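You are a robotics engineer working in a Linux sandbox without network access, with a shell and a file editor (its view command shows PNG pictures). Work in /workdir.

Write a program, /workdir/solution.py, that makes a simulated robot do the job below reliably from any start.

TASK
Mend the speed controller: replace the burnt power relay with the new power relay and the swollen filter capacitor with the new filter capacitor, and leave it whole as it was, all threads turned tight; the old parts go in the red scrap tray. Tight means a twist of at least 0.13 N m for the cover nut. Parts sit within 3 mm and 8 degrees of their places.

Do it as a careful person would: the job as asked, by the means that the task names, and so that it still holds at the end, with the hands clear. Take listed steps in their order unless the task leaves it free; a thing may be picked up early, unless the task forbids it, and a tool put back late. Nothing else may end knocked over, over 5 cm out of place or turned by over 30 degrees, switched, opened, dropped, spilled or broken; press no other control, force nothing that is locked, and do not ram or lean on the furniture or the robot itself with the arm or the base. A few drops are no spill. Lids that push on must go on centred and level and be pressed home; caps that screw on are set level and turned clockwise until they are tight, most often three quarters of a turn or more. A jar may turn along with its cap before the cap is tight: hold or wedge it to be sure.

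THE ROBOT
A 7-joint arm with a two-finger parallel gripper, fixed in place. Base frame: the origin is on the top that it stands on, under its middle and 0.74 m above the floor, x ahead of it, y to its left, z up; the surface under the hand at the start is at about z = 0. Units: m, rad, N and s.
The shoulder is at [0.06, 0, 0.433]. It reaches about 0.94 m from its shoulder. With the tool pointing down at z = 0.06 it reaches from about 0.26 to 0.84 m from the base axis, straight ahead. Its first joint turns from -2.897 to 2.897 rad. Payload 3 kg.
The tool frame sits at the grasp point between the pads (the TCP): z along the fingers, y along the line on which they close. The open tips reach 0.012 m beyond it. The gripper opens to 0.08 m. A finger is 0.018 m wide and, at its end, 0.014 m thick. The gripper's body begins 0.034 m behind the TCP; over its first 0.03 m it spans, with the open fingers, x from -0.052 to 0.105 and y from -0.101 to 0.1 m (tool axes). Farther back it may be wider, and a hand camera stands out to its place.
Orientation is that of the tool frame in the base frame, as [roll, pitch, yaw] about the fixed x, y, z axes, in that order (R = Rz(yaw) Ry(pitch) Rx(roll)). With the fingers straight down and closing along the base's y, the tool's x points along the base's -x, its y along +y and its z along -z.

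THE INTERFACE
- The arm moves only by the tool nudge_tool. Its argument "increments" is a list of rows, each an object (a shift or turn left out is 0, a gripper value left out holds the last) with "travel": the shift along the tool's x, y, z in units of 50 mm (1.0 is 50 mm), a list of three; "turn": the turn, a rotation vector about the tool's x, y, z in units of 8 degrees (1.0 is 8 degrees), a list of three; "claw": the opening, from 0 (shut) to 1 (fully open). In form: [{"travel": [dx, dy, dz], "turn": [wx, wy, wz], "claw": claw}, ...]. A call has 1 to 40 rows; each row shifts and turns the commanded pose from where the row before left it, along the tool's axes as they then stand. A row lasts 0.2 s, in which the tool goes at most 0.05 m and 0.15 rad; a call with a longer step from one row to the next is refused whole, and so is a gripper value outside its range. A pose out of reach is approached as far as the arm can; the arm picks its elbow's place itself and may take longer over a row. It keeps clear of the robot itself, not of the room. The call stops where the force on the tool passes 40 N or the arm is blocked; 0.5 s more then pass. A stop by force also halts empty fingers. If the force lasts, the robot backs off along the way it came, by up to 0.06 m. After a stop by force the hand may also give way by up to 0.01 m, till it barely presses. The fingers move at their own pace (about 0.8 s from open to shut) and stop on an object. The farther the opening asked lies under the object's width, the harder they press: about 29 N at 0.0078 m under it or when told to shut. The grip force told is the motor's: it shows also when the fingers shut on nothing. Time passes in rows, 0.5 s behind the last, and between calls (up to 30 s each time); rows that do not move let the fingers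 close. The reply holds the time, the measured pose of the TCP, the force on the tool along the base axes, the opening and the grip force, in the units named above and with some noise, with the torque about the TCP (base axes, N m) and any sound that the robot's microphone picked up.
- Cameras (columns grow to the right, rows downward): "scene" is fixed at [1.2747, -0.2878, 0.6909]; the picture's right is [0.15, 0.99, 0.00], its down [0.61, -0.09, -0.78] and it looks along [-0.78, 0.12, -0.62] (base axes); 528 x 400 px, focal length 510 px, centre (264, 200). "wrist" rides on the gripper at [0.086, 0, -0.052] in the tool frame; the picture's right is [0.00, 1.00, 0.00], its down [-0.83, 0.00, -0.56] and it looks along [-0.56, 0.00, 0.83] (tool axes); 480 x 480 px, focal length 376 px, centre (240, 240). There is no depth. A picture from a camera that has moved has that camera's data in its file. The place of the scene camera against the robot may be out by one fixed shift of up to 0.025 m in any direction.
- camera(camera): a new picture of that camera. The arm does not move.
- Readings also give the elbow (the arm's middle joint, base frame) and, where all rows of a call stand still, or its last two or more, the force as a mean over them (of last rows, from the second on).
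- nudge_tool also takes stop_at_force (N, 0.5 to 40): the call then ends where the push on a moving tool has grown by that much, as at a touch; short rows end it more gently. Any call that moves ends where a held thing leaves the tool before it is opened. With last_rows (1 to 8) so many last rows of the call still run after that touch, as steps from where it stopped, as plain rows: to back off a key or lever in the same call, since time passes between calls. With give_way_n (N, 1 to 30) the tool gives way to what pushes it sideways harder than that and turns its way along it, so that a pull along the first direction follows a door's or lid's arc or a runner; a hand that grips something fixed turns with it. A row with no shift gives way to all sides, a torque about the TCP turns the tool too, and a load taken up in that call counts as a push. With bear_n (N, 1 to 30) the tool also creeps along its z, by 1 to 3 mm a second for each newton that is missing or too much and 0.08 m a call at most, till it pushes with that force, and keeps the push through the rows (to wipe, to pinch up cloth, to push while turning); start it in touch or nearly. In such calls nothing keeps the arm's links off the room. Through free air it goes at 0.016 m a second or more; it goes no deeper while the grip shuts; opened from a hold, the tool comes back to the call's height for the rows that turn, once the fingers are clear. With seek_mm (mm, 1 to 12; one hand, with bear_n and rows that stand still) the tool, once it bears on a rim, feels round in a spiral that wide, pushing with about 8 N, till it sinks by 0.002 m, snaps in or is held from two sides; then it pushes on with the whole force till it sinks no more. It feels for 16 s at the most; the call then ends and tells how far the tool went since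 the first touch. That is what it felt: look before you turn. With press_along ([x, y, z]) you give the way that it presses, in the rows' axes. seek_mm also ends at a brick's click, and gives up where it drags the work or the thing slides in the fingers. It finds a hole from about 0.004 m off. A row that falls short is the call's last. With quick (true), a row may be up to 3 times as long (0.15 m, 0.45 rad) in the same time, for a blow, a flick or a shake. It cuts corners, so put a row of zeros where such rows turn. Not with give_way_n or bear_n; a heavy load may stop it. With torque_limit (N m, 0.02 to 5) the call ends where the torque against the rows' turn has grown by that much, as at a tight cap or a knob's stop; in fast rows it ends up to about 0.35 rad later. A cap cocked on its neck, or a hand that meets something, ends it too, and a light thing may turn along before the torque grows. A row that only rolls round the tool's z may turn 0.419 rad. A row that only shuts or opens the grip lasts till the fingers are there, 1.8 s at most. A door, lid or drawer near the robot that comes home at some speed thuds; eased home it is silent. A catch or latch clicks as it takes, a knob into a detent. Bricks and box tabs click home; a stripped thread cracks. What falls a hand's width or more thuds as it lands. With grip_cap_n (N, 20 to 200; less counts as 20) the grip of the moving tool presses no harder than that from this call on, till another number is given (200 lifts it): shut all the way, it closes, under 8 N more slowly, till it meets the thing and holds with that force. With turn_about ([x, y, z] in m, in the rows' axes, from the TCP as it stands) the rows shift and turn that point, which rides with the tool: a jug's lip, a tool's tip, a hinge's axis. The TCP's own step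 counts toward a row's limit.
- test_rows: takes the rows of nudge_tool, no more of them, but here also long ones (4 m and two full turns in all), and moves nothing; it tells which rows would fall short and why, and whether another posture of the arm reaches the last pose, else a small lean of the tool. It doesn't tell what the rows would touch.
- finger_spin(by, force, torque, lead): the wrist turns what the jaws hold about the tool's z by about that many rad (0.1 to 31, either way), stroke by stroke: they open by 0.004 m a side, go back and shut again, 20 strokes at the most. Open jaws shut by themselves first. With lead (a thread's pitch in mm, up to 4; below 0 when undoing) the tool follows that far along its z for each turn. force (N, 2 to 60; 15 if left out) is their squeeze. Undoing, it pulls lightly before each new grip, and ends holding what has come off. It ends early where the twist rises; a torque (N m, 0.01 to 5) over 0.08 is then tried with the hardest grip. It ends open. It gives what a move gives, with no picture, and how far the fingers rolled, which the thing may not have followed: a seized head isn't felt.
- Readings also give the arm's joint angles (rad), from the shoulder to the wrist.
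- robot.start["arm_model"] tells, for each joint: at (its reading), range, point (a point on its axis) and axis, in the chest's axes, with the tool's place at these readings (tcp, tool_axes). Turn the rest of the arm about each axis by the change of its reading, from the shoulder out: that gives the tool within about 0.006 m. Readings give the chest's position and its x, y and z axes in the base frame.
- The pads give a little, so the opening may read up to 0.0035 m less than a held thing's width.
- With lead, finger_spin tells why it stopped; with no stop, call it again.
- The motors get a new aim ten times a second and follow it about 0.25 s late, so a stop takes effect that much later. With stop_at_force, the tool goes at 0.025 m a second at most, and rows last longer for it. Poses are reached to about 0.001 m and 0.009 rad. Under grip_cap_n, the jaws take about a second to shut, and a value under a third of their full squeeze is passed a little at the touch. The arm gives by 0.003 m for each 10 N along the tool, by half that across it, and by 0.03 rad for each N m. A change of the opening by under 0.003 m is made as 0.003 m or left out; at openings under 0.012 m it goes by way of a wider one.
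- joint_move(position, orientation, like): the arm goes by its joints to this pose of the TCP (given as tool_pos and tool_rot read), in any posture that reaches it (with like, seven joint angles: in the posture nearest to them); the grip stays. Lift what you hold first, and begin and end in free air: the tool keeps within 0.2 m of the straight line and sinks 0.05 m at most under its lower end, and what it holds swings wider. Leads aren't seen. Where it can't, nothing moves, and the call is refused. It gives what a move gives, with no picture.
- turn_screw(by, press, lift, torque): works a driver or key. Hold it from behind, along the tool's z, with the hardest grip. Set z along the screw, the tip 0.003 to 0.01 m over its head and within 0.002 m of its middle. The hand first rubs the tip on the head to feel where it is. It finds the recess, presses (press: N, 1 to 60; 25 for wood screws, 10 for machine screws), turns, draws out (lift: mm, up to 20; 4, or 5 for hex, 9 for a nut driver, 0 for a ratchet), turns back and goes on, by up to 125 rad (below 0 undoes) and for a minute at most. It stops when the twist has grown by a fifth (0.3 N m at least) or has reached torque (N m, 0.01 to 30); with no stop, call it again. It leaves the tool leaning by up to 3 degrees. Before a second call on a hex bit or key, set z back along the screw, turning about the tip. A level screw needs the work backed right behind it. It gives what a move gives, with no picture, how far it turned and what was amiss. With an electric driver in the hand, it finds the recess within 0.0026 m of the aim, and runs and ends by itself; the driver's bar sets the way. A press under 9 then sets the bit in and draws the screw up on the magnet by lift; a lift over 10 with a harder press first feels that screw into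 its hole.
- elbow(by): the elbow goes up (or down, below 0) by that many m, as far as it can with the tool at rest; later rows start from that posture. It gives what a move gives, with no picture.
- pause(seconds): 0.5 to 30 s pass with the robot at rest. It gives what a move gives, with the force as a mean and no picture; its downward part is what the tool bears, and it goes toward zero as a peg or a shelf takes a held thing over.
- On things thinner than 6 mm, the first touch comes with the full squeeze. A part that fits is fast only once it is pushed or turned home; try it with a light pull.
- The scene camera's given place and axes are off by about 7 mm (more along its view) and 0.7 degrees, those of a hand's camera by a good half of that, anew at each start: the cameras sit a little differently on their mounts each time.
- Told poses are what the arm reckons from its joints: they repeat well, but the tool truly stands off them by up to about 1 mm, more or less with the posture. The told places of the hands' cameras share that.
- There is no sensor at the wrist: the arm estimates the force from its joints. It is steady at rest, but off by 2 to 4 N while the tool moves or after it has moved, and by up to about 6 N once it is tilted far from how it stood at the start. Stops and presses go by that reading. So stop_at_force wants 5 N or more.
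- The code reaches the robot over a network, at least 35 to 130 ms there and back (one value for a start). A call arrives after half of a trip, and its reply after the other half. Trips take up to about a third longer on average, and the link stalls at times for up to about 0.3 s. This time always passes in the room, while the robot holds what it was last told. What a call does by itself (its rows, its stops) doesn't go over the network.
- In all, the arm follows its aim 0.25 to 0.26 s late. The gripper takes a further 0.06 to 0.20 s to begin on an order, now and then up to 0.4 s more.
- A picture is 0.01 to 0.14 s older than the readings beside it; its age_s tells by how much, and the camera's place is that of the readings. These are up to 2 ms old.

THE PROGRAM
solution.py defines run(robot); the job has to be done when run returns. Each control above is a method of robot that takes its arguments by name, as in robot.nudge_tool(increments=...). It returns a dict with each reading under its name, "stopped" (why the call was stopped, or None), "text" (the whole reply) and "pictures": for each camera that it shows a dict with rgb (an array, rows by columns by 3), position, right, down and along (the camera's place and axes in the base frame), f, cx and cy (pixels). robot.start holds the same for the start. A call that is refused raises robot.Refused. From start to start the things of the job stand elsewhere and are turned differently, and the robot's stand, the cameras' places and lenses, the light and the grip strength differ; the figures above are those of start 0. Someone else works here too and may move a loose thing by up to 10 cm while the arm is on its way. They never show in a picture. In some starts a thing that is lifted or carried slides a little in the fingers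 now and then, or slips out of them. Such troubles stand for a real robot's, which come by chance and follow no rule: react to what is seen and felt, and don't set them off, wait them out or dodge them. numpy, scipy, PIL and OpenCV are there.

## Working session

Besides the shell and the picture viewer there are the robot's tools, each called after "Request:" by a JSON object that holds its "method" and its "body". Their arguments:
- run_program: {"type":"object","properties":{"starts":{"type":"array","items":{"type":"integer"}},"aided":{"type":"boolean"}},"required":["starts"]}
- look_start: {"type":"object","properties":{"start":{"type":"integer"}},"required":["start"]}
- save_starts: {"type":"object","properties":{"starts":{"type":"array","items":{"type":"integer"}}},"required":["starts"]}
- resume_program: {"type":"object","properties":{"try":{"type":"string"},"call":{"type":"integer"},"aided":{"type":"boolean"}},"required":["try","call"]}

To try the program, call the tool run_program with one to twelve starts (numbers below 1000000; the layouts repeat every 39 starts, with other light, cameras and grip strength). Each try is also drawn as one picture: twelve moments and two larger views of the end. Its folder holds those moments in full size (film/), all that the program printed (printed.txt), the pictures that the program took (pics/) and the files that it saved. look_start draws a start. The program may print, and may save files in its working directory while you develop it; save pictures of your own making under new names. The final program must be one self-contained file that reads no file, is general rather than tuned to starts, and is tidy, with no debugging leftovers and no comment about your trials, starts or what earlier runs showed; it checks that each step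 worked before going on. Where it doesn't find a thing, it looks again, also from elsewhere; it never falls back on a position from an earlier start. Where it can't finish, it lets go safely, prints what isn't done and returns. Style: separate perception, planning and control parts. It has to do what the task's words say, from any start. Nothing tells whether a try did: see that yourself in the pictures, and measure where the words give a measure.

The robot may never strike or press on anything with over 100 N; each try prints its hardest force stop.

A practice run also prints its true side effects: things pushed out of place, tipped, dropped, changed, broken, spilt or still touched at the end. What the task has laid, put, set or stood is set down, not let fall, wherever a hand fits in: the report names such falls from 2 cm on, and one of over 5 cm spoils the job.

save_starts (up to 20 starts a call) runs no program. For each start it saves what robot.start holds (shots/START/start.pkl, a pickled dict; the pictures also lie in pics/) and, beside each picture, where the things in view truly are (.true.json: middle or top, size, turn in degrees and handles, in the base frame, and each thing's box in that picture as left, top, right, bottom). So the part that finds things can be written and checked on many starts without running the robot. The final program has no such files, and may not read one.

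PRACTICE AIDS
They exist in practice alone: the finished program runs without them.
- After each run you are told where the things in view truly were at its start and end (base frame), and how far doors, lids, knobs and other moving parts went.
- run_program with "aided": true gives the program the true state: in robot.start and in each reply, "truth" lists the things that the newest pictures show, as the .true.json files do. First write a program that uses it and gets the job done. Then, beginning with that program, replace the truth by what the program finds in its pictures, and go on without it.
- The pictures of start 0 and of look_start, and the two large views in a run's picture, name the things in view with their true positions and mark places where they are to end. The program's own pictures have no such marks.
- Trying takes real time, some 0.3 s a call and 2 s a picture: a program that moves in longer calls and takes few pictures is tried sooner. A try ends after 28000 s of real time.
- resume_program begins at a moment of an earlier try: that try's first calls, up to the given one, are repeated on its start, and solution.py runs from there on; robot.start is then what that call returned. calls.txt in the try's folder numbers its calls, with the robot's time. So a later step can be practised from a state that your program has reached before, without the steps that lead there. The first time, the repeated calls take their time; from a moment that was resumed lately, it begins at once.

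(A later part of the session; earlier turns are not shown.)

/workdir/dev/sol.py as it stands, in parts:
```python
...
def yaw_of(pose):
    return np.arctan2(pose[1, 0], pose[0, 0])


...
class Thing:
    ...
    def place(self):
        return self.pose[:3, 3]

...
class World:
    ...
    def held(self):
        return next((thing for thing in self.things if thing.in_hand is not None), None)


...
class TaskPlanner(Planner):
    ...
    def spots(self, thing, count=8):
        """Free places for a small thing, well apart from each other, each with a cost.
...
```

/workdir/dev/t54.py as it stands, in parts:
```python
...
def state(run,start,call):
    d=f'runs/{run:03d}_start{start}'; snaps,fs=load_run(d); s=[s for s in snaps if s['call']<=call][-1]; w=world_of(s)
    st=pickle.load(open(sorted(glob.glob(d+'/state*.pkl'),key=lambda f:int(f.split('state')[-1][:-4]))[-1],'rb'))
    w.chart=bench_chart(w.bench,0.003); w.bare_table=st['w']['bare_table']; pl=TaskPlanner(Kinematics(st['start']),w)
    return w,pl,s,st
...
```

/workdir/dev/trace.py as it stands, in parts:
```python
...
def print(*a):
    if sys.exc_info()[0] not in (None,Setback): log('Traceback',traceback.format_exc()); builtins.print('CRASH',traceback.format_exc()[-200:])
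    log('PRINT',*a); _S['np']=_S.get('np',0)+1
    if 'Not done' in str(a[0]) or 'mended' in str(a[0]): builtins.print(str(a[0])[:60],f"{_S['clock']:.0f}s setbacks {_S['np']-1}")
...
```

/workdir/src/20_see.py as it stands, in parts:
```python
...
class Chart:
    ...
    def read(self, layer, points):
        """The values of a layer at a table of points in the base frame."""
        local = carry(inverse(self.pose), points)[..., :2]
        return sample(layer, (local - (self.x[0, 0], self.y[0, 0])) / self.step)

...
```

```bash
cd /workdir && cat src/34_grasp*
```

```text
PAD = 0.0065  # how far beyond the TCP the used part of the pads has its middle
HOVER = 0.06
GRIP_PLAYS, RELEASE_PLAY = (0.016, 0.01), 0.008
SMALL_TILTS, ALL_TILTS = (0, -8, 8, -16, -24), (0, -6, 6, -12, 12, -18, 18, -24, 24, -32, 32, 40, 48)
QUARTER_TURN_TILTS = (-36, -30, -24, 44, 50, 56)


def tip_drop(axes, up=Z):
    """How far the finger tips reach below the middle of the pads."""
    return (0.012 - PAD) * abs(up @ axes[:, 2]) + 0.009 * abs(up @ axes[:, 0])


def hand_on(point, axes):
    """The tool pose with the middle of the pads at that point."""
    return frame(point - PAD * axes[:, 2], axes)


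def tips_on(point, axes):
    """The tool pose with the lowest edge of the shut finger tips at that point."""
    return frame(point - axes @ (np.clip(-0.2 * axes[2, 0], -0.007, 0.007), 0, 0.012), axes)


def closing_ways(kind, pose):
    """The directions near the level along which the jaws can close on a thing, with its width."""
    axes = pose[:3, :3].T
    if kind is COVER:
        ways = [(axes[1], 2 * FAN_HALF)]
    elif not kind.is_round:
        ways = list(zip(axes, 2 * kind.half))
    elif abs(pose[2, 2]) > 0.7:
        ways = [(turn(step * 20 * DEG * axes[2]) @ axes[0], 2 * kind.half[0]) for step in range(9)]
    else:
        ways = [(unit(np.cross(axes[2], Z)), 2 * kind.half[0]), (axes[2], 2 * kind.half[2])]
    return [(sign * way, width) for way, width in ways for sign in (1, -1) if abs(way[2]) < 0.72]


class Grasp:
    """A way to hold a thing, and its own direction that is to point up when it is let go.

    The jaws may stand askew to its faces; they then need a span that is more than its width.
    """

    def __init__(self, in_hand, width, up, cost=0.0, askew=0.0, span=None):
        self.in_hand, self.width, self.up, self.cost = in_hand, width, up, cost
        self.askew, self.span = askew, span or width
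        self.opening = None

    def tool(self, pose):
        """The tool pose for a pose of the thing."""
        return pose @ inverse(self.in_hand)


def grasps_on(kind, pose, tilts, quarter_turn=False, awkward=False):
    """Grasps on a thing at that pose: to carry it as it lies, or to turn its top a quarter turn upward.

    Awkward ones, for tight spots, may be askew, higher up and to one side.
    """
    up = pose[:3, :3] @ kind.up(pose)
    askews = (0, 14, -14, 28, -28) if awkward and not (kind.is_round and abs(pose[2, 2]) > 0.7) else (0,)
    raises, sides = ((0, 0.004, 0.008), (0, 0.005, -0.005)) if awkward else ((0,), (0,))
    if awkward and kind is RELAY:
        sides += (0.01, -0.01)
    grasps, lean_cost = [], 0 if quarter_turn else 1 / 3 if kind is COVER else 1 / 12
    for (closing, width), tilt in itertools.product(closing_ways(kind, pose), tilts):
        down = unit(closing * (up @ closing) - up)
        axes = np.c_[np.cross(closing, down), closing, down] @ turn(tilt * DEG * Y)
        ups = [up]
        if quarter_turn:
            ups.append(unit(down * (axes[:, 2] @ down) - axes[:, 2]))
            if (ups[1] - up) @ pose[:3, 2] < 0.5:
                continue
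        point = pose[:3, 3].copy()
        for way in ups:
            half = kind.extent(pose, way)
            wanted = half + FAN_HEIGHT / 2 if kind is COVER else 0.0 if quarter_turn else half - 0.011
            point += max(wanted, tip_drop(axes, way) + 0.0022 - half) * way
        for askew, extra, side in itertools.product(askews, raises, sides):
            if extra == 0 or (point - pose[:3, 3]) @ up + extra - tip_drop(axes, up) < kind.extent(pose, up) - 0.009:
                cost = lean_cost * abs(tilt) + abs(askew) / 12 + extra / 0.004 + abs(side) / 0.003
                tool = hand_on(point + extra * up + side * np.cross(closing, up), turn(askew * DEG * Z) @ axes)
                span = 2 * kind.extent(pose, tool[:3, 1]) if askew else width
                grasps.append(Grasp(inverse(tool) @ pose, width, ups[-1] @ pose[:3, :3], cost, askew * DEG, span))
    return grasps


class Strokes:
    """How the hand turns a nut: to and fro about the upright between two headings, at one tilt."""

    def __init__(self, tilt, low, high):
        self.tilt, self.low, self.high = tilt, low, high
        self.span = high - low

    def pose(self, nut_place, heading):
        axes = hand_axes(heading, self.tilt)
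        return hand_on(nut_place + (tip_drop(axes) - 0.0042) * Z, axes)

    def arc(self, pose, nut_place, angle):
        """The poses by which the hand turns from a pose about the nut's axis; above 0 undoes."""
        count = 1 + int(abs(angle) / (0.12 if self.tilt else 0.3))
        return [level(nut_place, part) @ frame(-nut_place) @ pose for part in np.linspace(0, angle, count + 1)[1:]]


class TaskPlanner(Planner):
    """Chooses how to take a thing and where to put it.

    A goal is a pose of the thing together with a cost.
    """

    def __init__(self, kinematics, world):
        super().__init__(kinematics, world)
        self.failed_grips = []

    def misgiving(self, tool):
        """A cost for gripping in a pose much like one that has failed; after two failures it is ruled out."""
        gaps = [gap(tool, other) for other in self.failed_grips]
        return (0, 4, np.inf)[min(2, sum(distance < 0.012 and angle < 0.25 for distance, angle in gaps))]

    def shuts_freely(self, thing, grasp):
        """Whether nothing else stands between the open fingers and the thing."""
        way = (grasp.width / 2 + 0.001, grasp.opening / 2)
        points = skin(slab(0.012, (-0.009, 0.009), way), slab(-0.012, (-0.009, 0.009), way), 0.003)
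        points = carry(grasp.tool(thing.pose), np.vstack([points, points * [1, -1, 1]]))
        return nearest(points, self.world.obstacles([thing])) > 0

    def rank(self, thing, grasps):
        """The grasps that the hand can make, cheapest first; each is given its opening and its whole cost."""
        ranked = []
        for span in {round(grasp.span, 3) for grasp in grasps}:
            group = [grasp for grasp in grasps if round(grasp.span, 3) == span]
            tools = [grasp.tool(thing.pose) for grasp in group]
            costs = np.array([self.rate(tools, span + play, [thing], 0.003, HOVER)[0] + 0.6 * index
                              for index, play in enumerate(GRIP_PLAYS)])
            for grasp, tool, options in zip(group, tools, costs.T):
                grasp.opening = span + GRIP_PLAYS[np.argmin(options)]
                grasp.cost += options.min() + self.misgiving(tool)
            ranked += [grasp for grasp in group if np.isfinite(grasp.cost) and self.shuts_freely(thing, grasp)]
        return sorted(ranked, key=lambda grasp: grasp.cost)

    def goal_costs(self, thing, grasp, goals):
        """The whole cost of each goal for a grasp, endless where the grasp cannot bring the thing.

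        Finger tips that stand out a little below the thing may touch down before it.
        """
        if not goals:
            return np.array([np.inf])
        poses, extras = zip(*goals)
        opening = grasp.span + RELEASE_PLAY
        tools = np.array([grasp.tool(pose) for pose in poses])
        floors = np.array([pose[2, 3] - thing.kind.extent(pose) for pose in poses])
        short = np.clip(floors + 0.0015 - carry_each(tools, finger_points(opening))[..., 2].min(axis=1), 0, 0.007)
        tools[:, 2, 3] += short
        return self.rate(tools, opening, [thing], 0.002, HOVER)[0] + extras + short / 0.002

    def least_cost(self, thing, grasp, goals):
        return self.goal_costs(thing, grasp, goals).min()

    def goal_from(self, posture, load, grasp, goals, height):
        """The best goal for the load, counting how far the way to that height over it has to climb."""
        costs = self.goal_costs(load, grasp, goals)
        height_now = self.kinematics.forward(posture[None])[0][0, 2, 3]
        best, chosen = np.inf, None
        for index in np.argsort(costs)[:20]:
            if costs[index] >= best:
                break
            above = shifted(grasp.tool(goals[index][0]), height * Z)
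            top = max((pose[2, 3] for pose, _ in self.route(posture, above, grasp.span) or ()), default=np.inf)
            cost = costs[index] + 20 * max(0.0, top - max(above[2, 3], 0.1, height_now))
            if cost < best:
                best, chosen = cost, goals[index][0]
        if chosen is None:
            raise Setback(f"the hand gets to no place for the {load.name}")
        return chosen

    def choose(self, thing, grasps, goals_for):
        """The grasp with which the thing is best taken and brought to a goal, or None."""
        best, chosen = np.inf, None
        for tried, grasp in enumerate(self.rank(thing, grasps)):
            if grasp.cost >= best or (chosen and tried >= 6):
                break
            cost = grasp.cost + self.least_cost(thing, grasp, goals_for(grasp))
            if cost < best:
                best, chosen = cost, grasp
        return chosen

    def lies_clear(self, thing):
        """Whether a thing lies apart from all others."""
        return nearest(carry(thing.pose, hull(thing.kind)), self.world.obstacles([thing])) > 0.008

    def footing(self, outlines):
        """For sets of points round a footprint, the height of the floor; NaN unless it is flat and bare."""
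        floor = self.world.ground_height(outlines)
        bare = (self.world.chart.read(self.world.bare_table, outlines) > 0.5).mean(axis=1) > 0.9
        return np.where((floor > 0).all(axis=1) | ((floor == 0).all(axis=1) & bare), floor[:, 0], np.nan)

    def crowding(self, thing, footprints, wanted):
        """A cost for how near other things stand to each footprint.

        The wanted distances are those to low things, to tall things and to the parts still to be fetched.
        """
        world = self.world
        blocks = world.obstacles([thing])
        awaited = [block for part in (world.new_relay, world.new_capacitor)
                   if part in world.loose() and part is not thing and part.pose is not None for block in part.blocks()]
        cost = 0
        for group, distance in zip((blocks, [block for block in blocks if block.top > 0.045], awaited), wanted):
            room = nearest(footprints + 0.015 * Z, group, distance)
            cost += np.where(room > 0.012, 3 * (1 - room / distance) ** 2, np.inf)
        return cost

    def remoteness(self, places):
        """How far the places lie outside of the ring in which the arm works with ease."""
        reach = np.hypot(places[:, 0] - self.kinematics.points[1, 0], places[:, 1])
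        return np.maximum(0, np.abs(reach - 0.54) - 0.14)

    def bench_places(self, thing, step):
        """Places on a grid over the bench, with a cost for the way there, its hazards and an awkward reach."""
        places = bench_chart(self.world.bench, step).points.reshape(-1, 3)
        places = places[self.remoteness(places) < 0.18]
        hazards = [self.hazard(thing, way) for way in np.linspace(thing.place, places, 10)]
        way = np.linalg.norm(places - thing.place, axis=1) * (3 + 10 * np.mean(hazards, axis=0))
        return places, way + 3 * hazards[-1] + 15 * self.remoteness(places)

    def spots(self, thing, count=8):
        """Free places for a small thing, well apart from each other, each with a cost.

        Room is left for the cover while it is still to come off.
        """
        world = self.world
        places, cost = self.bench_places(thing, 0.01)
        footprints, outlines = (places[:, None] + np.c_[circle(radius, 12), np.zeros(12)] for radius in (0.018, 0.025))
        floor = self.footing(outlines)
        cost += np.where(np.isnan(floor), np.inf, floor == 0) + self.crowding(thing, footprints, (0.05, 0.1, 0.1))
        if world.cover.fitted and world.old_relay.fitted:
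            berth, way = self.cover_berth()
            cost += 6 * (nearest(footprints + 0.015 * Z, berth) < 0.025)
            cost += 3 * (nearest(footprints + 0.015 * Z, way) < 0)
        spots = []
        while len(spots) < count and np.isfinite(cost.min()):
            best = np.argmin(cost)
            spots.append((places[best] + floor[best] * Z, cost[best]))
            cost[np.linalg.norm(places - places[best], axis=1) < 0.05] = np.inf
        return spots

    def tray_spots(self, thing):
        """Free places on the floor of the tray, each with a cost."""
        tray = self.world.tray
        others = self.world.obstacles(but=[thing, tray])
        spots = []
        for x, y in itertools.product((-0.03, 0.03, 0), (0, -0.014, 0.014)):
            place = carry(tray.pose, (x, y, TRAY_WALL - TRAY.half[2]))
            room = nearest((place + 0.01 * Z)[None], others, 0.04)
            if room > 0.023:
                spots.append((place, 50 * (0.04 - room) + 30 * abs(y) + (x == 0)))
        return spots

    def cover_goals(self, cover):
        """Free places where the cover stands flat on the jig or on the table."""
        places, way = self.bench_places(cover, 0.01)
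        x, y = np.meshgrid(np.linspace(-1, 1, 19), np.linspace(-1, 1, 13))
        grid = np.c_[x.ravel(), y.ravel(), np.zeros(x.size)]
        goals = []
        for yaw in yaw_of(self.world.bench) + np.array([0, 90, 20, 70, -20, -70]) * DEG:
            outline, footprint = (carry(level((0, 0, 0), yaw), grid * (COVER.half + margin)) for margin in (0.007, 0))
            floor = self.footing(places[:, None] + outline)
            flat = np.nonzero(~np.isnan(floor))[0]
            cost = way[flat] + self.crowding(cover, places[flat, None] + footprint, (0.03, 0.04, 0.12))
            for rank in range(0, min(np.isfinite(cost).sum(), 120), 6):
                best = np.argsort(cost)[rank]
                middle = places[flat[best]] + (floor[flat[best]] + COVER_HALF_HEIGHT) * Z
                goals += [(level(middle, yaw + flip), cost[best]) for flip in (0, np.pi)]
        return goals

    def cover_berth(self):
        """Blocks for the room that the cover would take if it were set aside now, and for the ground on its way."""
        cover = self.world.cover
        goals = self.cover_goals(cover)
        grasp = self.choose(cover, grasps_on(COVER, cover.pose, SMALL_TILTS), lambda grasp: goals)
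        if grasp is None:
            return [], []
        goal = goals[np.argmin(self.goal_costs(cover, grasp, goals))][0]
        way = goal[:3, 3] - cover.place
        lane = level(cover.place * [1, 1, 0], np.arctan2(way[1], way[0]))
        return [Block(goal, -COVER.half, COVER.half)], [Block(lane, (0, -0.07, 0), (np.linalg.norm(way), 0.07, 0.05))]

    @staticmethod
    def goals_on(spots, kind, grasp, headings=12):
        """Goals on the spots, with the grasp's direction up, or not quite if the hand would lean far."""
        back = -grasp.in_hand[2, :3]
        lean = np.arccos(np.clip(back @ grasp.up, -1, 1))
        goals = []
        for short in (0, 7 * DEG, 13 * DEG) if lean > 30 * DEG else (0,):
            up = turn(short * unit(np.cross(grasp.up, back) + 1e-12)) @ grasp.up
            tipped = frame(rotation=least_turn(up, Z) if up[2] > -0.9 else least_turn(-up, Z) @ turn(np.pi * X))
            for (place, cost), yaw in itertools.product(spots, np.arange(headings) * 2 * np.pi / headings):
                goals.append((level(place + kind.extent(tipped) * Z, yaw) @ tipped, cost + short / (9 * DEG)))
        return goals

    def serving(self, thing, grasps, goals_for):
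        """Those grasps with which the thing could be brought to a goal, best first."""
        costs = [grasp.cost + self.least_cost(thing, grasp, goals_for(grasp)) for grasp in grasps]
        return [grasps[index] for index in np.argsort(costs) if np.isfinite(costs[index])]

    def staging_goals(self, thing, grasps):
        """Goals at which the thing, the way up it is, would lie well for one of these grasps."""
        if thing.kind is COVER:
            goals = self.cover_goals(thing)
        else:
            flat = thing.kind.resting(frame(rotation=thing.pose[:3, :3]), 0.0)
            goals = [(level(place, yaw) @ flat, cost) for place, cost in self.spots(thing, 10)
                     for yaw in np.arange(0, 360, 24) * DEG]
        if not goals or not grasps:
            return []
        following = np.min([self.rate([grasp.tool(pose) for pose, _ in goals], grasp.width + 0.03, [thing], 0.003)[0]
                            for grasp in grasps[:4]], axis=0)
        return [(pose, cost + min(more, 20)) for (pose, cost), more in zip(goals, following)]

    def strokes(self, nut, place):
        """The strokes, as upright and as long as may be, that turn a nut at that place."""
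        step = 0.1
        bearing = np.arctan2(place[1], place[0] - self.kinematics.points[1, 0])
        headings = bearing + np.arange(-22, 23) * step
        best, chosen = -np.inf, None
        for tilt in np.array([0, -8, -14, -20, -26]) * DEG:
            poses = [Strokes(tilt, 0, 0).pose(place, heading) for heading in headings]
            cost, postures = self.rate(poses, 0.034, [nut, self.world.cover], 0.001, HOVER)
            good = np.isfinite(cost) & (postures[:, 3] > self.kinematics.STRETCHED_ELBOW + 0.05)
            good[1:] &= np.abs(np.diff(postures[:, 6])) < 1
            for first, last in itertools.combinations(range(len(headings)), 2):
                if 10 <= last - first <= 36 and good[first:last + 1].all():
                    lopsided = abs(headings[first] + headings[last] - 2 * bearing)
                    worth = (last - first) * step + 6 * tilt - 0.001 * lopsided
                    if worth > best:
                        best, chosen = worth, Strokes(tilt, headings[first], headings[last])
        if chosen is None:
            raise Setback(f"the hand cannot turn the {nut.name}")
        return chosen

    def side_view(self, hover, point, opening):
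        """A second pose from which to see a point: the first turned about it, or else raised."""
        turned = [level(point, angle) @ frame(-point) @ hover for angle in (1.5, -1.5, 0.9, -0.9)]
        poses = turned + [shifted(hover, 0.05 * Z)]
        cost, postures = self.rate(poses + [hover], opening, least=0.01)
        cost = cost[:-1] + [0, 0, 1, 1, 4] + 9 * (np.abs(postures[:-1] - postures[-1]).max(axis=1) > 2)
        return poses[np.argmin(cost)] if np.isfinite(cost.min()) else hover
```

```bash
cd /workdir && cat src/44_skills* src/50_job*
```

```text
class Mechanic:
    """The skills of the repair. Each checks its own outcome and raises a Setback if it has failed."""

    MOST_TURNING, THREAD_TURNING = 60.0, 39.0
    NUT_OPENING = 0.033
    TIGHT_TWIST = 0.16

    def __init__(self, hand, scout):
        self.hand, self.scout = hand, scout
        self.arm, self.planner, self.world = hand.arm, hand.planner, hand.world

    # Taking and putting down

    def pick(self, thing, grasp):
        """Take a thing from above, square to its top, and lift it clear."""
        self.planner.failed_grips.append(grasp.tool(thing.pose))
        above = HOVER * thing.pose[:3, :3] @ thing.kind.up(thing.pose)
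        self.hand.travel(shifted(grasp.tool(thing.pose), above))
        self.arm.claw(grasp.opening)
        self.scout.recheck(thing)
        self.hand.move(shifted(grasp.tool(thing.pose), above))
        if self.hand.lower(grasp.tool(thing.pose)) > 0.003:
            raise Setback(f"something is in the way to the {thing.name}")
        height = STUD_TOP - 0.012 if thing.kind is COVER and not self.planner.lies_clear(thing) else 0.035
        self.hand.grip(thing, grasp)
        self.planner.failed_grips.pop()
        self.hand.rise(height, 0.03)
        self.scout.measure_load()

    def goal_for_load(self, goals_for, height):
        grasp = self.hand.grasp
        return self.planner.goal_from(self.arm.posture, self.world.held(), grasp, goals_for(grasp), height)

    def hangs_well(self, seat):
        """Measure the load once more; tell whether it can still be brought to its seat."""
        return (self.scout.measure_load() > 0.45
                and np.isfinite(self.planner.least_cost(self.world.held(), self.hand.grasp, [(seat, 0)])))

    def put_down(self, goals_for):
        """Set the held thing down at the best of its goals."""
        world, load, grasp = self.world, self.world.held(), self.hand.grasp
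        goal = self.goal_for_load(goals_for, 0.035)
        self.hand.travel(shifted(grasp.tool(goal), 0.035 * Z))
        if world.in_tray(goal) and has_gone(world.tray, [self.scout.snap()], world):
            self.scout.survey()
            raise Setback("the scrap tray is not where it was")
        self.scout.measure_load()
        floor = goal[2, 3] - load.kind.extent(goal)
        hanging = self.arm.aim @ load.in_hand
        drop = hanging[2, 3] - load.kind.extent(hanging) - floor
        if self.hand.lower(shifted(self.arm.aim, -drop * Z), beyond=0.005) > 0.008:
            world.felt.append(Block(goal, -load.kind.half - 0.015, load.kind.half + 0.015))
            raise Setback(f"something is in the way under the {load.name}")
        self.hand.release()
        load.pose = load.kind.resting(load.pose, floor)
        self.hand.rise(0.045)

    def parking(self, thing):
        """A function that gives, for a grasp, the goals at which a thing may wait."""
        if thing.kind is COVER:
            goals = self.planner.cover_goals(thing)
            return lambda grasp: goals
        spots = self.planner.spots(thing)
        return lambda grasp: self.planner.goals_on(spots, thing.kind, grasp)

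    def transfer(self, thing, grasps, goals_for):
        """Take the thing and set it down at a goal; tell whether there was a way to."""
        grasp = self.planner.choose(thing, grasps, goals_for)
        if grasp:
            self.pick(thing, grasp)
            self.put_down(goals_for)
        return grasp is not None

    def try_to_bring(self, thing, goals_for):
        """Carry the thing, the way up it is, to one of the goals; tell whether there was a way to."""
        kind, pose = thing.kind, thing.pose
        if self.transfer(thing, grasps_on(kind, pose, SMALL_TILTS), goals_for):
            return True
        awkward = grasps_on(kind, pose, ALL_TILTS, awkward=True)
        return not thing.fitted and kind is not COVER and self.transfer(thing, awkward, goals_for)

    def bring(self, thing, goals_for):
        if not self.try_to_bring(thing, goals_for):
            raise Setback(f"the hand finds no way to move the {thing.name}")

    def lay_better(self, thing, goals_for, tilts):
        """Give a thing that is not upright a quarter turn, or else move it to where the next grasp is easier."""
        kind, flat = thing.kind, thing.kind.resting(thing.pose, 0.0)
        if thing.upright:
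            following = self.planner.serving(thing, grasps_on(kind, flat, tilts), goals_for)
        elif self.transfer(thing, grasps_on(kind, thing.pose, QUARTER_TURN_TILTS, True), self.parking(thing)):
            return
        else:
            following = grasps_on(kind, flat, (-33, 50), quarter_turn=True)
        goals = self.planner.staging_goals(thing, following)
        self.bring(thing, lambda grasp: goals)

    def take_upright(self, thing, goals_for, tilts=SMALL_TILTS):
        """Take a loose thing so that it can be brought upright to a goal, standing it up first if need be."""
        for _ in range(6):
            self.scout.survey()
            views = self.scout.inspect(thing)
            if thing.upright:
                old = self.world.old_one.get(thing)
                if old and is_worn(thing, views):
                    thing.pose, old.pose = old.pose, thing.pose
                    raise Setback(f"what was taken for the {thing.name} is the {old.name}")
                if thing.kind is RELAY and lettering_side(thing, views) < 0:
                    thing.pose = thing.pose @ level((0, 0, 0), np.pi)
                grasp = self.planner.choose(thing, grasps_on(thing.kind, thing.pose, tilts), goals_for)
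                if grasp:
                    return self.pick(thing, grasp)
            self.lay_better(thing, goals_for, tilts)
        raise Setback(f"the {thing.name} could not be stood up")

    def let_go(self, anywhere):
        """After a setback: draw the hand back and set down what it holds, if need be right below."""
        self.arm.rest(2)
        self.hand.check_load()
        load = self.world.held()
        if not load:
            self.arm.claw(max(0.03, self.arm.opening + 0.006))
        self.hand.rise(np.clip(0.16 - self.arm.pose[2, 3], 0, 0.075))
        if load:
            self.scout.measure_load()
            try:
                self.put_down(self.parking(load))
            except Setback:
                if not (anywhere and self.world.held()):
                    raise
                self.hand.lower(shifted(self.arm.aim, -self.arm.aim[2, 3] * Z))
                self.hand.release()
                self.hand.rise()

    # The parts that plug in

    def plug_in(self, part, socket, place):
        """Fetch a new part and press it into its socket."""
        def seats(pose):
            yaws = np.arange(0, 360, 20) * DEG if part.kind.is_round else [0]
            return lambda grasp: [(pose @ level((0, 0, part.kind.half[2]), yaw), 0) for yaw in yaws]

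        pose = self.world.bench @ frame((*place, BOARD_TOP))
        self.take_upright(part, seats(pose))
        grasp = self.hand.grasp
        seat = self.goal_for_load(seats(pose), HOVER)
        hover = shifted(grasp.tool(seat), HOVER * Z)
        found = self.scout.measure_fixture(
            socket, pose, [self.planner.side_view(hover, seat[:3, 3], grasp.width), hover])
        if found is None:
            raise Setback(f"the socket for the {part.name} does not show")
        seat = found @ inverse(pose) @ seat
        if not self.hangs_well(seat):
            raise Setback(f"the {part.name} has slid in the fingers")
        self.hand.move(shifted(grasp.tool(seat), HOVER * Z))
        self.arm.sounds = ""
        self.find_way_in(seat, SOCKET_TOP - BOARD_TOP)
        self.hand.release()
        self.hand.rise(0.03)
        part.pose, part.fitted = seat, self.press_home(carry(seat, part.kind.half[2] * Z))
        self.hand.rise()
        if not part.fitted:
            raise Setback(f"the {part.name} did not click home")

    def press_home(self, top):
        """Press on a part's top with shut fingers, harder each time; tell whether it has clicked."""
        touch = tips_on(top, self.arm.aim[:3, :3])
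        self.hand.move(shifted(touch, 0.008 * Z), claw=0.0)
        for force in (16, 26, 34):
            self.arm.glide(shifted(touch, -0.02 * Z), 0.008, stop_at_force=force)
            self.hand.move(shifted(touch, 0.004 * Z), 0.03)
            if "snap" in self.arm.sounds:
                return True
        return False

    def find_way_in(self, seat, depth):
        """Lower the load into a seat that is so deep, trying round about if it meets the rim."""
        for offset in np.vstack([(0, 0), circle(0.0011, 6), circle(0.0021, 10)]):
            above = shifted(self.hand.grasp.tool(seat), (*offset, depth + 0.004))
            self.hand.lower(above)
            self.hand.steady(above)
            if self.hand.lower(shifted(self.arm.aim, -(depth + 0.004) * Z), beyond=0.002, force=8) < 0.0032:
                return
        raise Setback(f"the {self.world.held().name} does not go in")

    # The cover

    def refit_cover(self):
        """Fetch the cover and lower it over the studs."""
        world, cover = self.world, self.world.cover
        board = self.scout.measure_fixture(
            BOARD, world.bench @ frame((0, 0, BOARD_TOP)), self.planner.views_from_above(0.17)[::2])
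        if board is None:
            raise Setback("the board does not show")
        world.set_bench(level((*board[:2, 3], 0), yaw_of(board)))
        seat = world.bench @ frame((0, 0, COVER_SEAT))
        self.take_upright(cover, lambda grasp: [(seat, 0)])
        grasp = self.hand.grasp
        self.hand.travel(shifted(grasp.tool(seat), (STUD_TOP - 0.008) * Z))
        self.scout.measure_load()
        self.hand.move(shifted(grasp.tool(seat), (STUD_TOP - 0.008) * Z))
        self.find_way_in(seat, 0.014)
        self.scout.measure_load()
        if self.arm.pose[2, 3] - grasp.tool(seat)[2, 3] > 0.004:
            raise Setback("the cover does not go down")
        self.hand.release()
        cover.pose, cover.fitted = seat, True
        self.hand.rise()

    # The nuts

    def pull(self):
        """Pull lightly at a nut; tell whether it comes along."""
        start, before = self.arm.aim, self.arm.pose[2, 3]
        self.arm.glide(shifted(start, 0.0028 * Z), rest=1)
        free = self.arm.pose[2, 3] - before > 0.0016
        if free:
            free = self.arm.glide(shifted(start, 0.008 * Z), 0.008, stop_at_force=6)
        if not free:
            self.arm.glide(start)
        return free

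    def stroke(self, strokes, place, start, angle):
        """Open the jaws round the nut, go to the start heading, grip and turn by the angle."""
        heading = np.arctan2(-self.arm.aim[0, 1], self.arm.aim[1, 1])
        back = (start - strokes.low) - ((heading - strokes.low + 1) % (2 * np.pi) - 1)
        done = self.arm.follow(strokes.arc(self.arm.aim, place, back), claw=self.NUT_OPENING)
        self.arm.trust_readings(0.5)
        pose = strokes.pose(place, start)
        done = done and self.arm.glide(pose)
        done = done and self.arm.follow(strokes.arc(pose, place, angle), claw=0.0)
        if not done:
            raise Setback(f"the hand was stopped at the nut ({self.arm.stopped})")
        if abs(self.arm.opening - 0.021) > 0.003:
            raise Setback("the jaws missed the nut")

    def measure_nut(self, nut, strokes, headings):
        """Measure a nut on its stud, from above it at these headings."""
        self.arm.claw(self.NUT_OPENING)
        found = self.scout.measure_fixture(
            NUT, nut.pose, [shifted(strokes.pose(nut.place, heading), HOVER * Z) for heading in headings], [nut])
        if found is None:
            nut.lose()
            raise Setback(f"the {nut.name} is not on its stud")
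        nut.pose = found

    def come_to_nut(self, nut, undoing):
        """Bring the open jaws round a nut on its stud; give the strokes for it."""
        strokes = self.planner.strokes(nut, nut.place)
        headings = (strokes.high, strokes.low) if undoing else (strokes.low, strokes.high)
        self.measure_nut(nut, strokes, headings)
        pose = strokes.pose(nut.place, headings[1])
        self.hand.move(shifted(pose, HOVER * Z))
        if self.hand.lower(pose) > 0.002:
            raise Setback(f"something is in the way to the {nut.name}")
        return strokes

    def unscrew(self, nut):
        """Undo a nut and lift it off its stud."""
        strokes = self.come_to_nut(nut, undoing=True)
        for _ in range(int(self.MOST_TURNING / strokes.span) + 1):
            self.stroke(strokes, nut.place, strokes.low, strokes.span)
            in_hand = inverse(self.arm.pose) @ nut.pose
            nut.pose = shifted(nut.pose, THREAD_PITCH * strokes.span / (2 * np.pi) * Z)
            if nut.place[2] > NUT_SEAT + 0.003 and self.pull():
                self.hand.hold(nut, Grasp(in_hand, 2 * NUT.half[0], Z), in_hand)
                self.hand.rise(0.025)
                self.scout.measure_load()
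                return
        raise Setback(f"the {nut.name} does not come off")

    def start_nut(self, nut):
        """Fetch a nut, set it on a stud and turn it until the thread has caught; give the strokes."""
        tip = self.world.free_stud()
        strokes = self.planner.strokes(nut, tip[:3, 3])
        on_tip = (NUT_ON_TIP - STUD_TOP) * Z

        def seats(grasp):
            yaw = strokes.high - np.arctan2(-grasp.in_hand[1, 0], grasp.in_hand[1, 1])
            return [(level(tip[:3, 3] + on_tip, yaw), 0)]

        self.take_upright(nut, seats, [strokes.tilt / DEG])
        grasp = self.hand.grasp
        seat = self.goal_for_load(seats, HOVER)
        hover = shifted(grasp.tool(seat), HOVER * Z)
        found = self.scout.measure_fixture(STUD, tip, [strokes.arc(hover, tip[:3, 3], -strokes.span)[-1], hover])
        if found is None:
            raise Setback("a stud does not show")
        seat[:2, 3] = found[:2, 3]
        if not self.hangs_well(seat):
            raise Setback(f"the {nut.name} has slid in the fingers")
        self.hand.move(shifted(grasp.tool(seat), HOVER * Z))
        self.hand.lower(shifted(grasp.tool(seat), 0.005 * Z))
        self.hand.steady(shifted(grasp.tool(seat), 0.005 * Z))
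        if self.hand.lower(shifted(self.arm.aim, -0.005 * Z), beyond=0.003) > 0.003:
            raise Setback(f"the {nut.name} does not sit on its stud")
        self.arm.glide(shifted(self.arm.aim, (self.arm.pose[2, 3] - self.arm.aim[2, 3] - 0.001) * Z))
        self.arm.follow(strokes.arc(self.arm.aim, seat[:3, 3], -strokes.span))
        self.hand.check_load()
        nut.pose, nut.in_hand, nut.fitted = seat, None, True
        return strokes

    def creep(self, strokes, place, steps):
        """Turn clockwise in small steps; give for each the twist that the wrist's lag stands for."""
        lags = []
        for _ in range(steps):
            self.arm.follow(strokes.arc(self.arm.aim, place, -0.025))
            lags.append(turn_vector(self.arm.pose[:3, :3] @ self.arm.aim[:3, :3].T)[2])
        return np.array(lags) / self.arm.GIVE

    def resisting_twist(self, strokes, place):
        """The twist that a nut withstands. It comes in waves as the pads slip over the nut's ribs."""
        self.stroke(strokes, place, strokes.high, -0.25)
        loaded = np.convolve(self.creep(strokes, place, 24), np.ones(6) / 6, "valid").max()
        self.arm.follow(strokes.arc(self.arm.aim, place, 0.6), claw=self.NUT_OPENING)
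        self.arm.follow(strokes.arc(self.arm.aim, place, -0.15))
        return loaded - self.creep(strokes, place, 12).mean()

    def tighten(self, nut, strokes):
        """Turn a nut until the fingers slip on it; make sure of the twist and that it is down on the cover."""
        for turned in np.arange(strokes.span, self.MOST_TURNING, strokes.span):
            self.stroke(strokes, nut.place, strokes.high, -strokes.span)
            drop = min(THREAD_PITCH * strokes.span / (2 * np.pi), max(0.0, nut.place[2] - NUT_SEAT))
            nut.pose = shifted(nut.pose, -drop * Z)
            tight = turned >= self.THREAD_TURNING and self.resisting_twist(strokes, nut.place) > self.TIGHT_TWIST
            if tight:
                break
        self.hand.rise()
        self.measure_nut(nut, strokes, (strokes.high, strokes.low))
        if nut.place[2] > NUT_SEAT + 0.003:
            self.unscrew(nut)
            raise Setback(f"the {nut.name} has not gone down its thread")
        if not tight:
            raise Setback(f"the {nut.name} does not come tight")


# ------------------------------------------------------------------------------------------------
# The job
# ------------------------------------------------------------------------------------------------

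class Repair:
    """The steps of the job. Each may be begun anew from whatever state a setback has left."""

    TRIES = 10

    def __init__(self, robot):
        self.world = World()
        planner = TaskPlanner(Kinematics(robot.start), self.world)
        self.hand = Hand(Arm(robot), planner, self.world)
        self.scout = Scout(self.hand, robot.start)
        self.mechanic = Mechanic(self.hand, self.scout)

    def steps(self):
        world = self.world
        first, second = world.nuts
        return [("find the controller", self.scout.find_bench),
                ("take off the first nut", lambda: self.take_off_nut(first)),
                ("take off the second nut", lambda: self.take_off_nut(second)),
                ("take off the cover", self.set_cover_aside),
                ("scrap the burnt relay", lambda: self.scrap(world.old_relay)),
                ("fit the new relay", lambda: self.fit(world.new_relay, RELAY_SOCKET, RELAY_PLACE)),
                ("scrap the swollen capacitor", lambda: self.scrap(world.old_capacitor)),
                ("fit the new capacitor", lambda: self.fit(world.new_capacitor, CAPACITOR_SOCKET, CAPACITOR_PLACE)),
                ("put the cover back", self.close),
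                ("tighten the first nut", lambda: self.fasten(first)),
                ("tighten the second nut", lambda: self.fasten(second)),
                ("check the bench", self.check)]

    def take_off_nut(self, nut):
        if nut.fitted:
            self.mechanic.unscrew(nut)
            self.mechanic.put_down(self.mechanic.parking(nut))
        else:
            self.scout.inspect(nut)
            if self.world.on_controller(nut) or self.world.in_tray(nut.pose):
                self.mechanic.bring(nut, self.mechanic.parking(nut))

    def set_cover_aside(self):
        """See to it that the cover lies apart from the controller and all other things."""
        cover = self.world.cover
        self.scout.survey()
        self.scout.require(cover)
        if not self.hand.planner.lies_clear(cover):
            if not cover.fitted:
                self.scout.inspect(cover)
            self.mechanic.bring(cover, self.mechanic.parking(cover))

    def scrap(self, part):
        """Lay an old part in the tray; one that has fallen into it is taken up and set down anew."""
        planner = self.hand.planner
        self.scout.survey()
        self.scout.require(self.world.tray)
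        if not part.fitted:
            self.scout.inspect(part)
        spots = planner.tray_spots(part)

        def goals_for(grasp):
            return planner.goals_on(spots, part.kind, grasp)

        if not self.world.in_tray(part.pose):
            self.mechanic.bring(part, goals_for)
        elif part.has_fallen:
            self.mechanic.try_to_bring(part, goals_for)

    def fit(self, part, socket, place):
        if not part.fitted:
            self.mechanic.plug_in(part, socket, place)

    def close(self):
        if not self.world.cover.fitted:
            self.set_cover_aside()
            self.mechanic.refit_cover()

    def fasten(self, nut):
        if nut.fitted:
            strokes = self.mechanic.come_to_nut(nut, undoing=False)
        else:
            strokes = self.mechanic.start_nut(nut)
        self.mechanic.tighten(nut, strokes)

    def check(self):
        for part in (self.world.old_relay, self.world.old_capacitor):
            self.scrap(part)

    def attempt(self, name, step):
        """Try a step until it works, a limited number of times; tell whether it did.

        An unforeseen error counts as a setback, so that the hand still lets go safely.
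        """
        for tries in range(self.TRIES):
            try:
                if tries:
                    self.mechanic.let_go(anywhere=tries > 1)
                step()
                return True
            except Exception as setback:
                print(f"{name}: {setback}")
        return False

    def carry_out(self):
        """Do all steps; give the names of those that are not done."""
        steps = self.steps()
        while steps and self.attempt(*steps[0]):
            steps.pop(0)
        if steps:
            self.attempt("let go", lambda: self.mechanic.let_go(anywhere=True))
        return [name for name, _ in steps]


def run(robot):
    repair = Repair(robot)
    left = repair.carry_out()
    print("Not done: " + "; ".join(left) if left else "The controller is mended.")
```

```bash
cd /workdir && cat runs/044_start142/printed.txt | head -60; cat dev/lg.sh; dev/lg.sh 44 142 60 130 160
```

```text
Not done: take off the second nut; take off the cover; scrap 637s setbacks 14
#!/bin/bash
# lg.sh run start from to [width]
f=$(printf "/workdir/runs/%03d_start%d/log.txt" $1 $2)
awk -v a=${3:-0} -v b=${4:-99999} '$1>=a && $1<=b' $f | sed 's/stopped in row [0-9]*: the force on the tool changed by as much as was aske*d*/touch/; s/nudge_tool //; s/  */ /g; s/\[ /[/g' | grep -v "${SKIP:-^$}" | cut -c1-${5:-150}
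 62 117.0 stroke 3.6 off[0.1 0.3 0.7] F[-1.7, -1.3, 4.0] o0.0211
 64 118.7 pull False
 67 126.7 stroke 3.6 off[-0.9 0.5 -0.2] F[-4.8, 0.6, -0.1] o0.0211
 69 128.4 pull False
 72 136.3 stroke 3.6 off[0.2 -0. 0. ] F[-1.2, 1.0, 0.4] o0.0209
 74 138.0 pull False
 77 146.2 stroke 3.6 off[0.1 -0. 0.7] F[-0.6, -0.3, 0.2] o0.0207
 79 147.9 pull False
 82 156.2 stroke 3.6 off[-0.4 0.2 -0.1] F[-4.2, 0.2, 0.5] o0.0206
 84 158.5 pull True
 87 160.5 measure_load [0.2 -0.2 7.9] pitch0.2 m0.95 first nut [64. -0.3 119.8] up0 yaw-0 err[-0.1 -0.4 -1.2] t0
 87 160.5 put_down
 87 160.5 PRINT take off the first nut: the hand gets to no place for the first nut
 87 160.5 let_go
 91 166.7 measure_load [0.2 -0.2 7.8] pitch-0.1 m0.93 first nut [64.2 -0.5 152.5] up0 yaw-0 err[-0.4 -0.4 -1.5] t0
 91 166.7 put_down
 91 166.7 PRINT take off the first nut: the hand gets to no place for the first nut
 91 166.7 let_go
 95 172.5 measure_load [0.7 -0.2 7.5] pitch-0.6 m0.92 first nut [64. -0.1 152.9] up1 yaw-0 err[0. -0.5 -1.1] t0
 95 172.5 put_down
 96 179.4 ! touch F [-0.9, -0.7, 1.2] z 0.0945 o 0.0206
 97 180.3 ! touch F [-0.9, -0.5, 0.9] z 0.0945 o 0.0206
 97 180.3 lower left 94.5 off[-0.5 0.3] F[-0.9, -0.5, 0.9]
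 98 181.5 release [64.3 -0.9 94.5] up180 yaw121
 99 183.3 inspect first nut
 109 198.2 PRINT take off the first nut: the first nut sits on a stud and may have caught on its thread
 109 198.2 let_go
 112 201.5 unscrew first nut
 112 201.5 strokes tilt0 span3.6
 119 212.5 measure_fixture [64.5 -0.1 87.2] up1 yaw135 moved [-0.3 -0. 0.2] m0.98
 122 217.5 lower left 0.7 off[0.1 0.2] F[-0.8, -0.6, 0.5]
 125 222.8 stroke 3.6 off[-0. 0.4 -0.4] F[-1.7, 0.1, 0.2] o0.0207
 127 225.3 pull True
 130 227.2 measure_load [-0. -0.3 8. ] pitch0.1 m0.92 first nut [64.6 -0.4 119.6] up1 yaw135 err[-0.6 -0.7 -1.4] t0
 130 227.2 put_down
```

```bash
cd /workdir && cat > dev/t60.py <<'EOF'
from t54 import *
w,pl,s,st=state(44,142,87)
print(w.bench[:3,3], np.degrees(yaw_of(w.bench)))
for t in w.things if hasattr(w,'things') else []:
    print(t.name, None if t.pose is None else t.place.round(3), t.fitted, t.in_hand is not None)
nut=w.nuts[0]
print(s.keys())
sp=pl.spots(nut); print([(p.round(3),round(c,2)) for p,c in sp])
print(w.held())
EOF
cd dev && OMP_NUM_THREADS=1 python3 -c "import os;os.chdir('/workdir');import sys;sys.path.insert(0,'dev');exec(open('dev/t60.py').read())"; cat /workdir/dev/t52.py | head -40; cat /workdir/dev/trace.py
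```

```text
[0.371 0.561 0.   ] -134.70669059394677
cover [0.371 0.561 0.048] True False
scrap tray [0.262 0.402 0.019] False False
first nut [0.326 0.516 0.088] False True
second nut [0.416 0.606 0.083] True False
new relay [0.503 0.587 0.018] False False
new capacitor [0.172 0.469 0.023] False False
burnt relay [0.374 0.592 0.046] True False
swollen capacitor [0.339 0.556 0.047] True False
dict_keys(['call', 'by', 'tool', 'q', 'opening', 'truth', 'cast', 'corr', 'blind', 'world', 'bench', 'leaflet'])
[(array([0.286, 0.617, 0.008]), np.float64(2.45)), (array([0.321, 0.653, 0.008]), np.float64(2.86)), (array([0.462, 0.71 , 0.008]), np.float64(3.03)), (array([0.406, 0.738, 0.008]), np.float64(3.1)), (array([0.512, 0.703, 0.008]), np.float64(3.3)), (array([0.455, 0.759, 0.008]), np.float64(3.56)), (array([0.363, 0.695, 0.008]), np.float64(3.79)), (array([0.561, 0.696, 0.008]), np.float64(3.81))]
<sol.Thing object at 0x7f295841bb10>
from t50 import *
def world_of(s):
    w=World(); w.bench=s['bench']; w.leaflet=s['leaflet']
    for t in w.things: t.pose,t.in_hand,t.fitted=s['world'][t.name]
    return w
def full_view(s,f,w):
    v=view_of(s,f); v.blind=np.unpackbits(s['blind'])[:480*480].reshape(480,480).astype(np.uint8)
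    if w.cover.pose is not None: v.shade(v.on_cover,Block(w.cover.pose,-COVER.half-0.004,COVER.half+0.004).edge_points())
    if w.tray.pose is not None: v.mark_tray(w.tray.pose)
    return v
if __name__=='__main__':
  rows=[]
  for d in sorted(glob.glob('runs/041_start12*')):
    snaps,fs=load_run(d)
    TT=[t for s in snaps[-9:] for t in s['truth'] if t['name']=='cover nut' and t['centre'][2]<0.06]
    if not TT: print(d,'none'); continue
    T=TT[-1]; p=np.array(T['centre']); w=world_of(snaps[-1]); nut=w.nuts[0]; nut.pose=None
    V=[full_view(s,f,w) for s,f in list(zip(snaps,fs))[-9:]]
    print(d,T['centre'],T['tilt'],'in tray',carry(inverse(w.tray.pose),p)*1000)
    for name,vs,near in (('ov1',V[:3],None),('ov2',V[3:6],None),('c1',V[6:7],p+0.004),('c3',V[6:],p+0.004)):
        r=look_for(nut,vs,w,near)
        if r is None: print('  ',name,None); continue
        st=study_of(nut,r[:3,3],vs,w); nut.pose=r
        print('  ',name,(r[:3,3]-p)*1000,'up',r[2,2].round(2),'like',np.round(st.likeness(r),2),'m',round(st.matched(r),2),'gone',[has_gone(nut,x,w) for x in (V[:3],V[3:6],V[-1:])]); nut.pose=None
    a=[]
    for v in V:
        c=v.project(p); h=0.06*v.scale(p)
        if min(c)<0 or max(c)>470: continue
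        M=np.float32([[80/h,0,80-c[0]*80/h],[0,80/h,80-c[1]*80/h]])
        cl=v.clear(w.obstacles([nut]),'crimson',p); t=v.tint('crimson')
        a.append(cv2.warpAffine(np.uint8(np.dstack([(1-cl)*120,t*255,t*255])),M,(160,160)))
    a=a[-7:]; rows.append(np.hstack(a+[a[0]*0]*(7-len(a))))
  cv2.imwrite('tmp/m2.png',np.vstack(rows))


# ---- development tail ----
import pickle,os,sys,time,traceback,copy,builtins
RESUMES={598:('034_start98',375),556:('034_start100',343)}
STOP_AFTER=None
_L=open('log.txt','w',buffering=1); _S=dict(calls=0,clock=0,truth={},depth=0,snaps=[],rep=None,last=None)
np.set_printoptions(precision=1,suppress=True,linewidth=200)
def log(*a): builtins.print(f"{_S['calls']:4d} {_S['clock']:6.1f} "+'  '*_S['depth']+' '.join(str(x) for x in a),file=_L)
def print(*a):
    if sys.exc_info()[0] not in (None,Setback): log('Traceback',traceback.format_exc()); builtins.print('CRASH',traceback.format_exc()[-200:])
    log('PRINT',*a); _S['np']=_S.get('np',0)+1
    if 'Not done' in str(a[0]) or 'mended' in str(a[0]): builtins.print(str(a[0])[:60],f"{_S['clock']:.0f}s setbacks {_S['np']-1}")
NAMES={'cover':'vented cover','first nut':'cover nut','second nut':'cover nut','burnt relay':'burnt power relay','swollen capacitor':'swollen filter capacitor','new relay':'new power relay','new capacitor':'new filter capacitor','scrap tray':'scrap tray'}
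class Spy:
    def __init__(s,r): s.r=r; s.start=r.start; s.Refused=r.Refused
    def __getattr__(s,n):
        def f(**k):
            try: rep=getattr(s.r,n)(**k)
            except s.r.Refused as e: log('! REFUSED',n,str(e)[:80],k if n=='joint_move' else ''); raise
            _S['calls']+=1; _S['clock']=rep.get('clock',_S['clock'])
            if n=='camera': _S['truth']=rep.get('truth') or []
            else:
                _S['last']=rep
                if rep['stopped'] or rep.get('heard') or 'short' in rep['text']: log('!',n,(rep['stopped'] or '')[:70],rep.get('heard') or '','SHORT '+rep['text'][:200] if 'short' in rep['text'] else '','F',rep['wrist_force'],'z',rep['tool_pos'][2],'o',rep['opening'])
            return rep
        return f
def B(p):
    w=_S['rep'].world
    if p is None: return 'None'
    if w.bench is None: return str(p[:3,3]*1000)
    l=inverse(w.bench)@p; return f'{l[:3,3]*1000} up{np.degrees(np.arccos(np.clip(l[2,2],-1,1))):.0f} yaw{yaw_of(l)/DEG:.0f}'
def err(th,pose=None):
    pose=pose if pose is not None else (th.pose if th.in_hand is None else _S['rep'].hand.arm.pose@th.in_hand)
    if pose is None: return f'{th.name} LOST'
    c=[t for t in _S['truth'] if t['name']==NAMES[th.name]]
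    if not c: return f'{th.name} {B(pose)}'
    p=pose[:3,3]+(0.007*pose[:3,2] if th.kind is COVER else 0); t=min(c,key=lambda t:np.linalg.norm(p-t['centre']))
    return f"{th.name} {B(pose)} err{(p-t['centre'])*1000} t{t['tilt']}"
def wrap(cls,name,after=None):
    f=getattr(cls,name)
    def g(self,*a,**k):
        log(name,*[x.name for x in a if isinstance(x,Thing)]); _S['depth']+=1
        try:
            r=f(self,*a,**k)
            if after: log('=',after(self,r,*a,**k))
            return r
        finally: _S['depth']-=1
    setattr(cls,name,g)
def post(cls,name,after):
    f=getattr(cls,name)
    def g(self,*a,**k):
        r=f(self,*a,**k); t=after(self,r,*a,**k)
        if t: log(name,t)
        return r
    setattr(cls,name,g)
def _snap(s,v):
    w=s.world; _S['snaps'].append(dict(call=_S['calls'],by=[f.name for f in traceback.extract_stack() if f.name not in ('g','<lambda>')][-7:-1],tool=s.arm.pose,q=s.arm.posture,opening=s.arm.opening,truth=_S['truth'],cast=s.cast,corr=s.correction,blind=np.packbits(v.blind),
        world={t.name:(t.pose,t.in_hand,t.fitted) for t in w.things},bench=w.bench,leaflet=w.leaflet))
post(Scout,'snap',_snap)
post(Study,'matched',lambda s,r,p:_S.update(m=round(r,2)))
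for n in ('pick','put_down','lay_better','let_go','plug_in','refit_cover','unscrew','start_nut','tighten','take_upright'): wrap(Mechanic,n)
wrap(Scout,'find_bench',lambda s,r:f"{s.correction[:3,3]*1000} m{_S['m']} cast {s.cast.round(2).tolist()}")
post(Scout,'take_stock',lambda s,r,v:' | '.join(err(t) for t in s.world.loose()))
wrap(Scout,'inspect',lambda s,r,t:err(t))
post(Scout,'recheck',lambda s,r,t:f"{err(t)} m{_S['m']}")
post(Scout,'measure_load',lambda s,r:(lambda t:f"{t.in_hand[:3,3]*1000} pitch{np.degrees(np.arctan2(t.in_hand[0,2],-t.in_hand[2,2])):.1f} m{r:.2f} {err(t)}")(s.world.held()))
post(Scout,'measure_fixture',lambda s,r,k,p,*a:f"{B(r)} moved {None if r is None else (r-p)[:3,3]*1000} m{_S['m']}")
post(Hand,'lower',lambda s,r,g,*a,**k:f"left {r*1000:.1f} off{(s.arm.pose-g)[:2,3]*1000} F{_S['last']['wrist_force']}")
post(Hand,'grip',lambda s,r,t,g:f"o{s.arm.opening} f{_S['last']['finger_force']} tilt{np.degrees(np.arcsin(s.arm.pose[2,0])):.0f} askew{g.askew/DEG:.0f} planned{g.in_hand[:3,3]*1000}")
post(Hand,'release',lambda s,r:f"{B(s.arm.pose)}")
post(Mechanic,'creep',lambda s,r,*a:' '.join(f'{x*100:.0f}' for x in r))
post(Mechanic,'pull',lambda s,r:f"{r}")
post(Mechanic,'stroke',lambda s,r,k,p,a,b:f"{b:.1f} off{(s.arm.pose-s.arm.aim)[:3,3]*1000} F{_S['last']['wrist_force']} o{s.arm.opening}")
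post(TaskPlanner,'strokes',lambda s,r,*a:f"tilt{r.tilt/DEG:.0f} span{r.span:.1f}")
post(Mechanic,'resisting_twist',lambda s,r,*a:f"{r:.3f}")
_iw=is_worn
def is_worn(p,v):
    x=_iw(p,v); log('worn',x); return x
DROP=0.0
_tr=Hand.travel
def travel(s,goal):
    load=s.world.held()
    if 'rng' not in _S: _S['rng']=np.random.default_rng(int(_S['start']['pictures']['wrist']['rgb'].sum())+SEED)
    g=_S['rng']
    if load and g.random()<DROP and _S.get('drops',0)<6:
        _S['drops']=_S.get('drops',0)+1
        r=s.planner.route(s.arm.posture,goal,s.arm.opening); k=g.integers(len(r))
        for pose,q in r[:k]: s.arm.swing([pose],q)
        q=s.arm.posture+(r[k][1]-s.arm.posture)*g.random(); pose=s.planner.kinematics.forward(q[None])[0][0]
        s.arm.swing([pose],q); log('INJECT',load.name,B(s.arm.pose@load.in_hand))
        s.arm.claw(s.arm.opening+0.007,rest=2); s.arm.claw(0.0,rest=1); s.check_load()
    return _tr(s,goal)
Hand.travel=travel
SEED=1
NUTLOG=False
_st=Mechanic.stroke
def stroke(s,k,p,a,b):
    _st(s,k,p,a,b)
    if NUTLOG and b<0:
        s.arm.picture('scene'); c=[t for t in _S['truth'] if t['name']=='cover nut' and np.linalg.norm(p-t['centre'])<0.02]
        log('  nut',[(t['centre'][2],t['yaw'],t['tilt']) for t in c])
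        _S['k']=_S.get('k',0)+1
        if _S['k']==4:
            s.resisting_twist(k,p)
Mechanic.stroke=stroke
_ti=Mechanic.tighten
def tighten(s,*a): _S['k']=0; return _ti(s,*a)
Mechanic.tighten=tighten
_ls=lettering_side
def lettering_side(r,v):
    x=_ls(r,v); log('lettering',round(float(x),4)); return x
_attempt=Repair.attempt
def attempt(self,name,step):
    arm=self.hand.arm; r=arm.robot; arm.robot=None; pickle.dump(self,open(f"state{_S['calls']}.pkl",'wb')) if False else pickle.dump(dict(things={t.name:(t.pose,t.in_hand,t.fitted) for t in self.world.things},w={k:getattr(self.world,k) for k in ('bench','leaflet','bare_table')},cast=self.scout.cast,corr=self.scout.correction,mount=self.scout.told_mount,aim=arm.aim,step=name,start=_S['start']),open(f"state{_S['calls']}.pkl",'wb')); arm.robot=r
    log('STEP',name); _S['depth']=1
    try: ok=_attempt(self,name,step)
    finally: _S['depth']=0; pickle.dump(_S['snaps'],open('snaps.pkl','wb'))
    if name==STOP_AFTER: raise SystemExit
    return ok
Repair.attempt=attempt
def run(robot):
    spy=Spy(robot); st=None; RESUME=None
    if robot.start['clock']>5: RESUME=RESUMES[min(RESUMES,key=lambda c:abs(c-robot.start['clock']))]
    if RESUME:
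        import glob
        st=pickle.load(open(f'/workdir/runs/{RESUME[0]}/state{RESUME[1]}.pkl','rb')); _S['calls']=RESUME[1]; spy.start=st['start']
    _S['start']=spy.start
    rep=_S['rep']=Repair(spy)
    if st:
        for t in rep.world.things: t.pose,t.in_hand,t.fitted=st['things'][t.name]
        for k,v in st['w'].items(): setattr(rep.world,k,v)
        rep.world.chart=bench_chart(rep.world.bench,0.003); rep.scout.cast,rep.scout.correction=st['cast'],st['corr']; rep.hand.arm.aim=st['aim']; rep.hand.arm.rest()
        steps=rep.steps(); steps=steps[[n for n,_ in steps].index(st['step']):]; rep.steps=lambda:steps
    try:
        left=rep.carry_out()
        print("Not done: " + "; ".join(left) if left else "The controller is mended.")
    except SystemExit: pass
    except Exception: log(traceback.format_exc()); builtins.print('CRASH',traceback.format_exc()[-300:])
```

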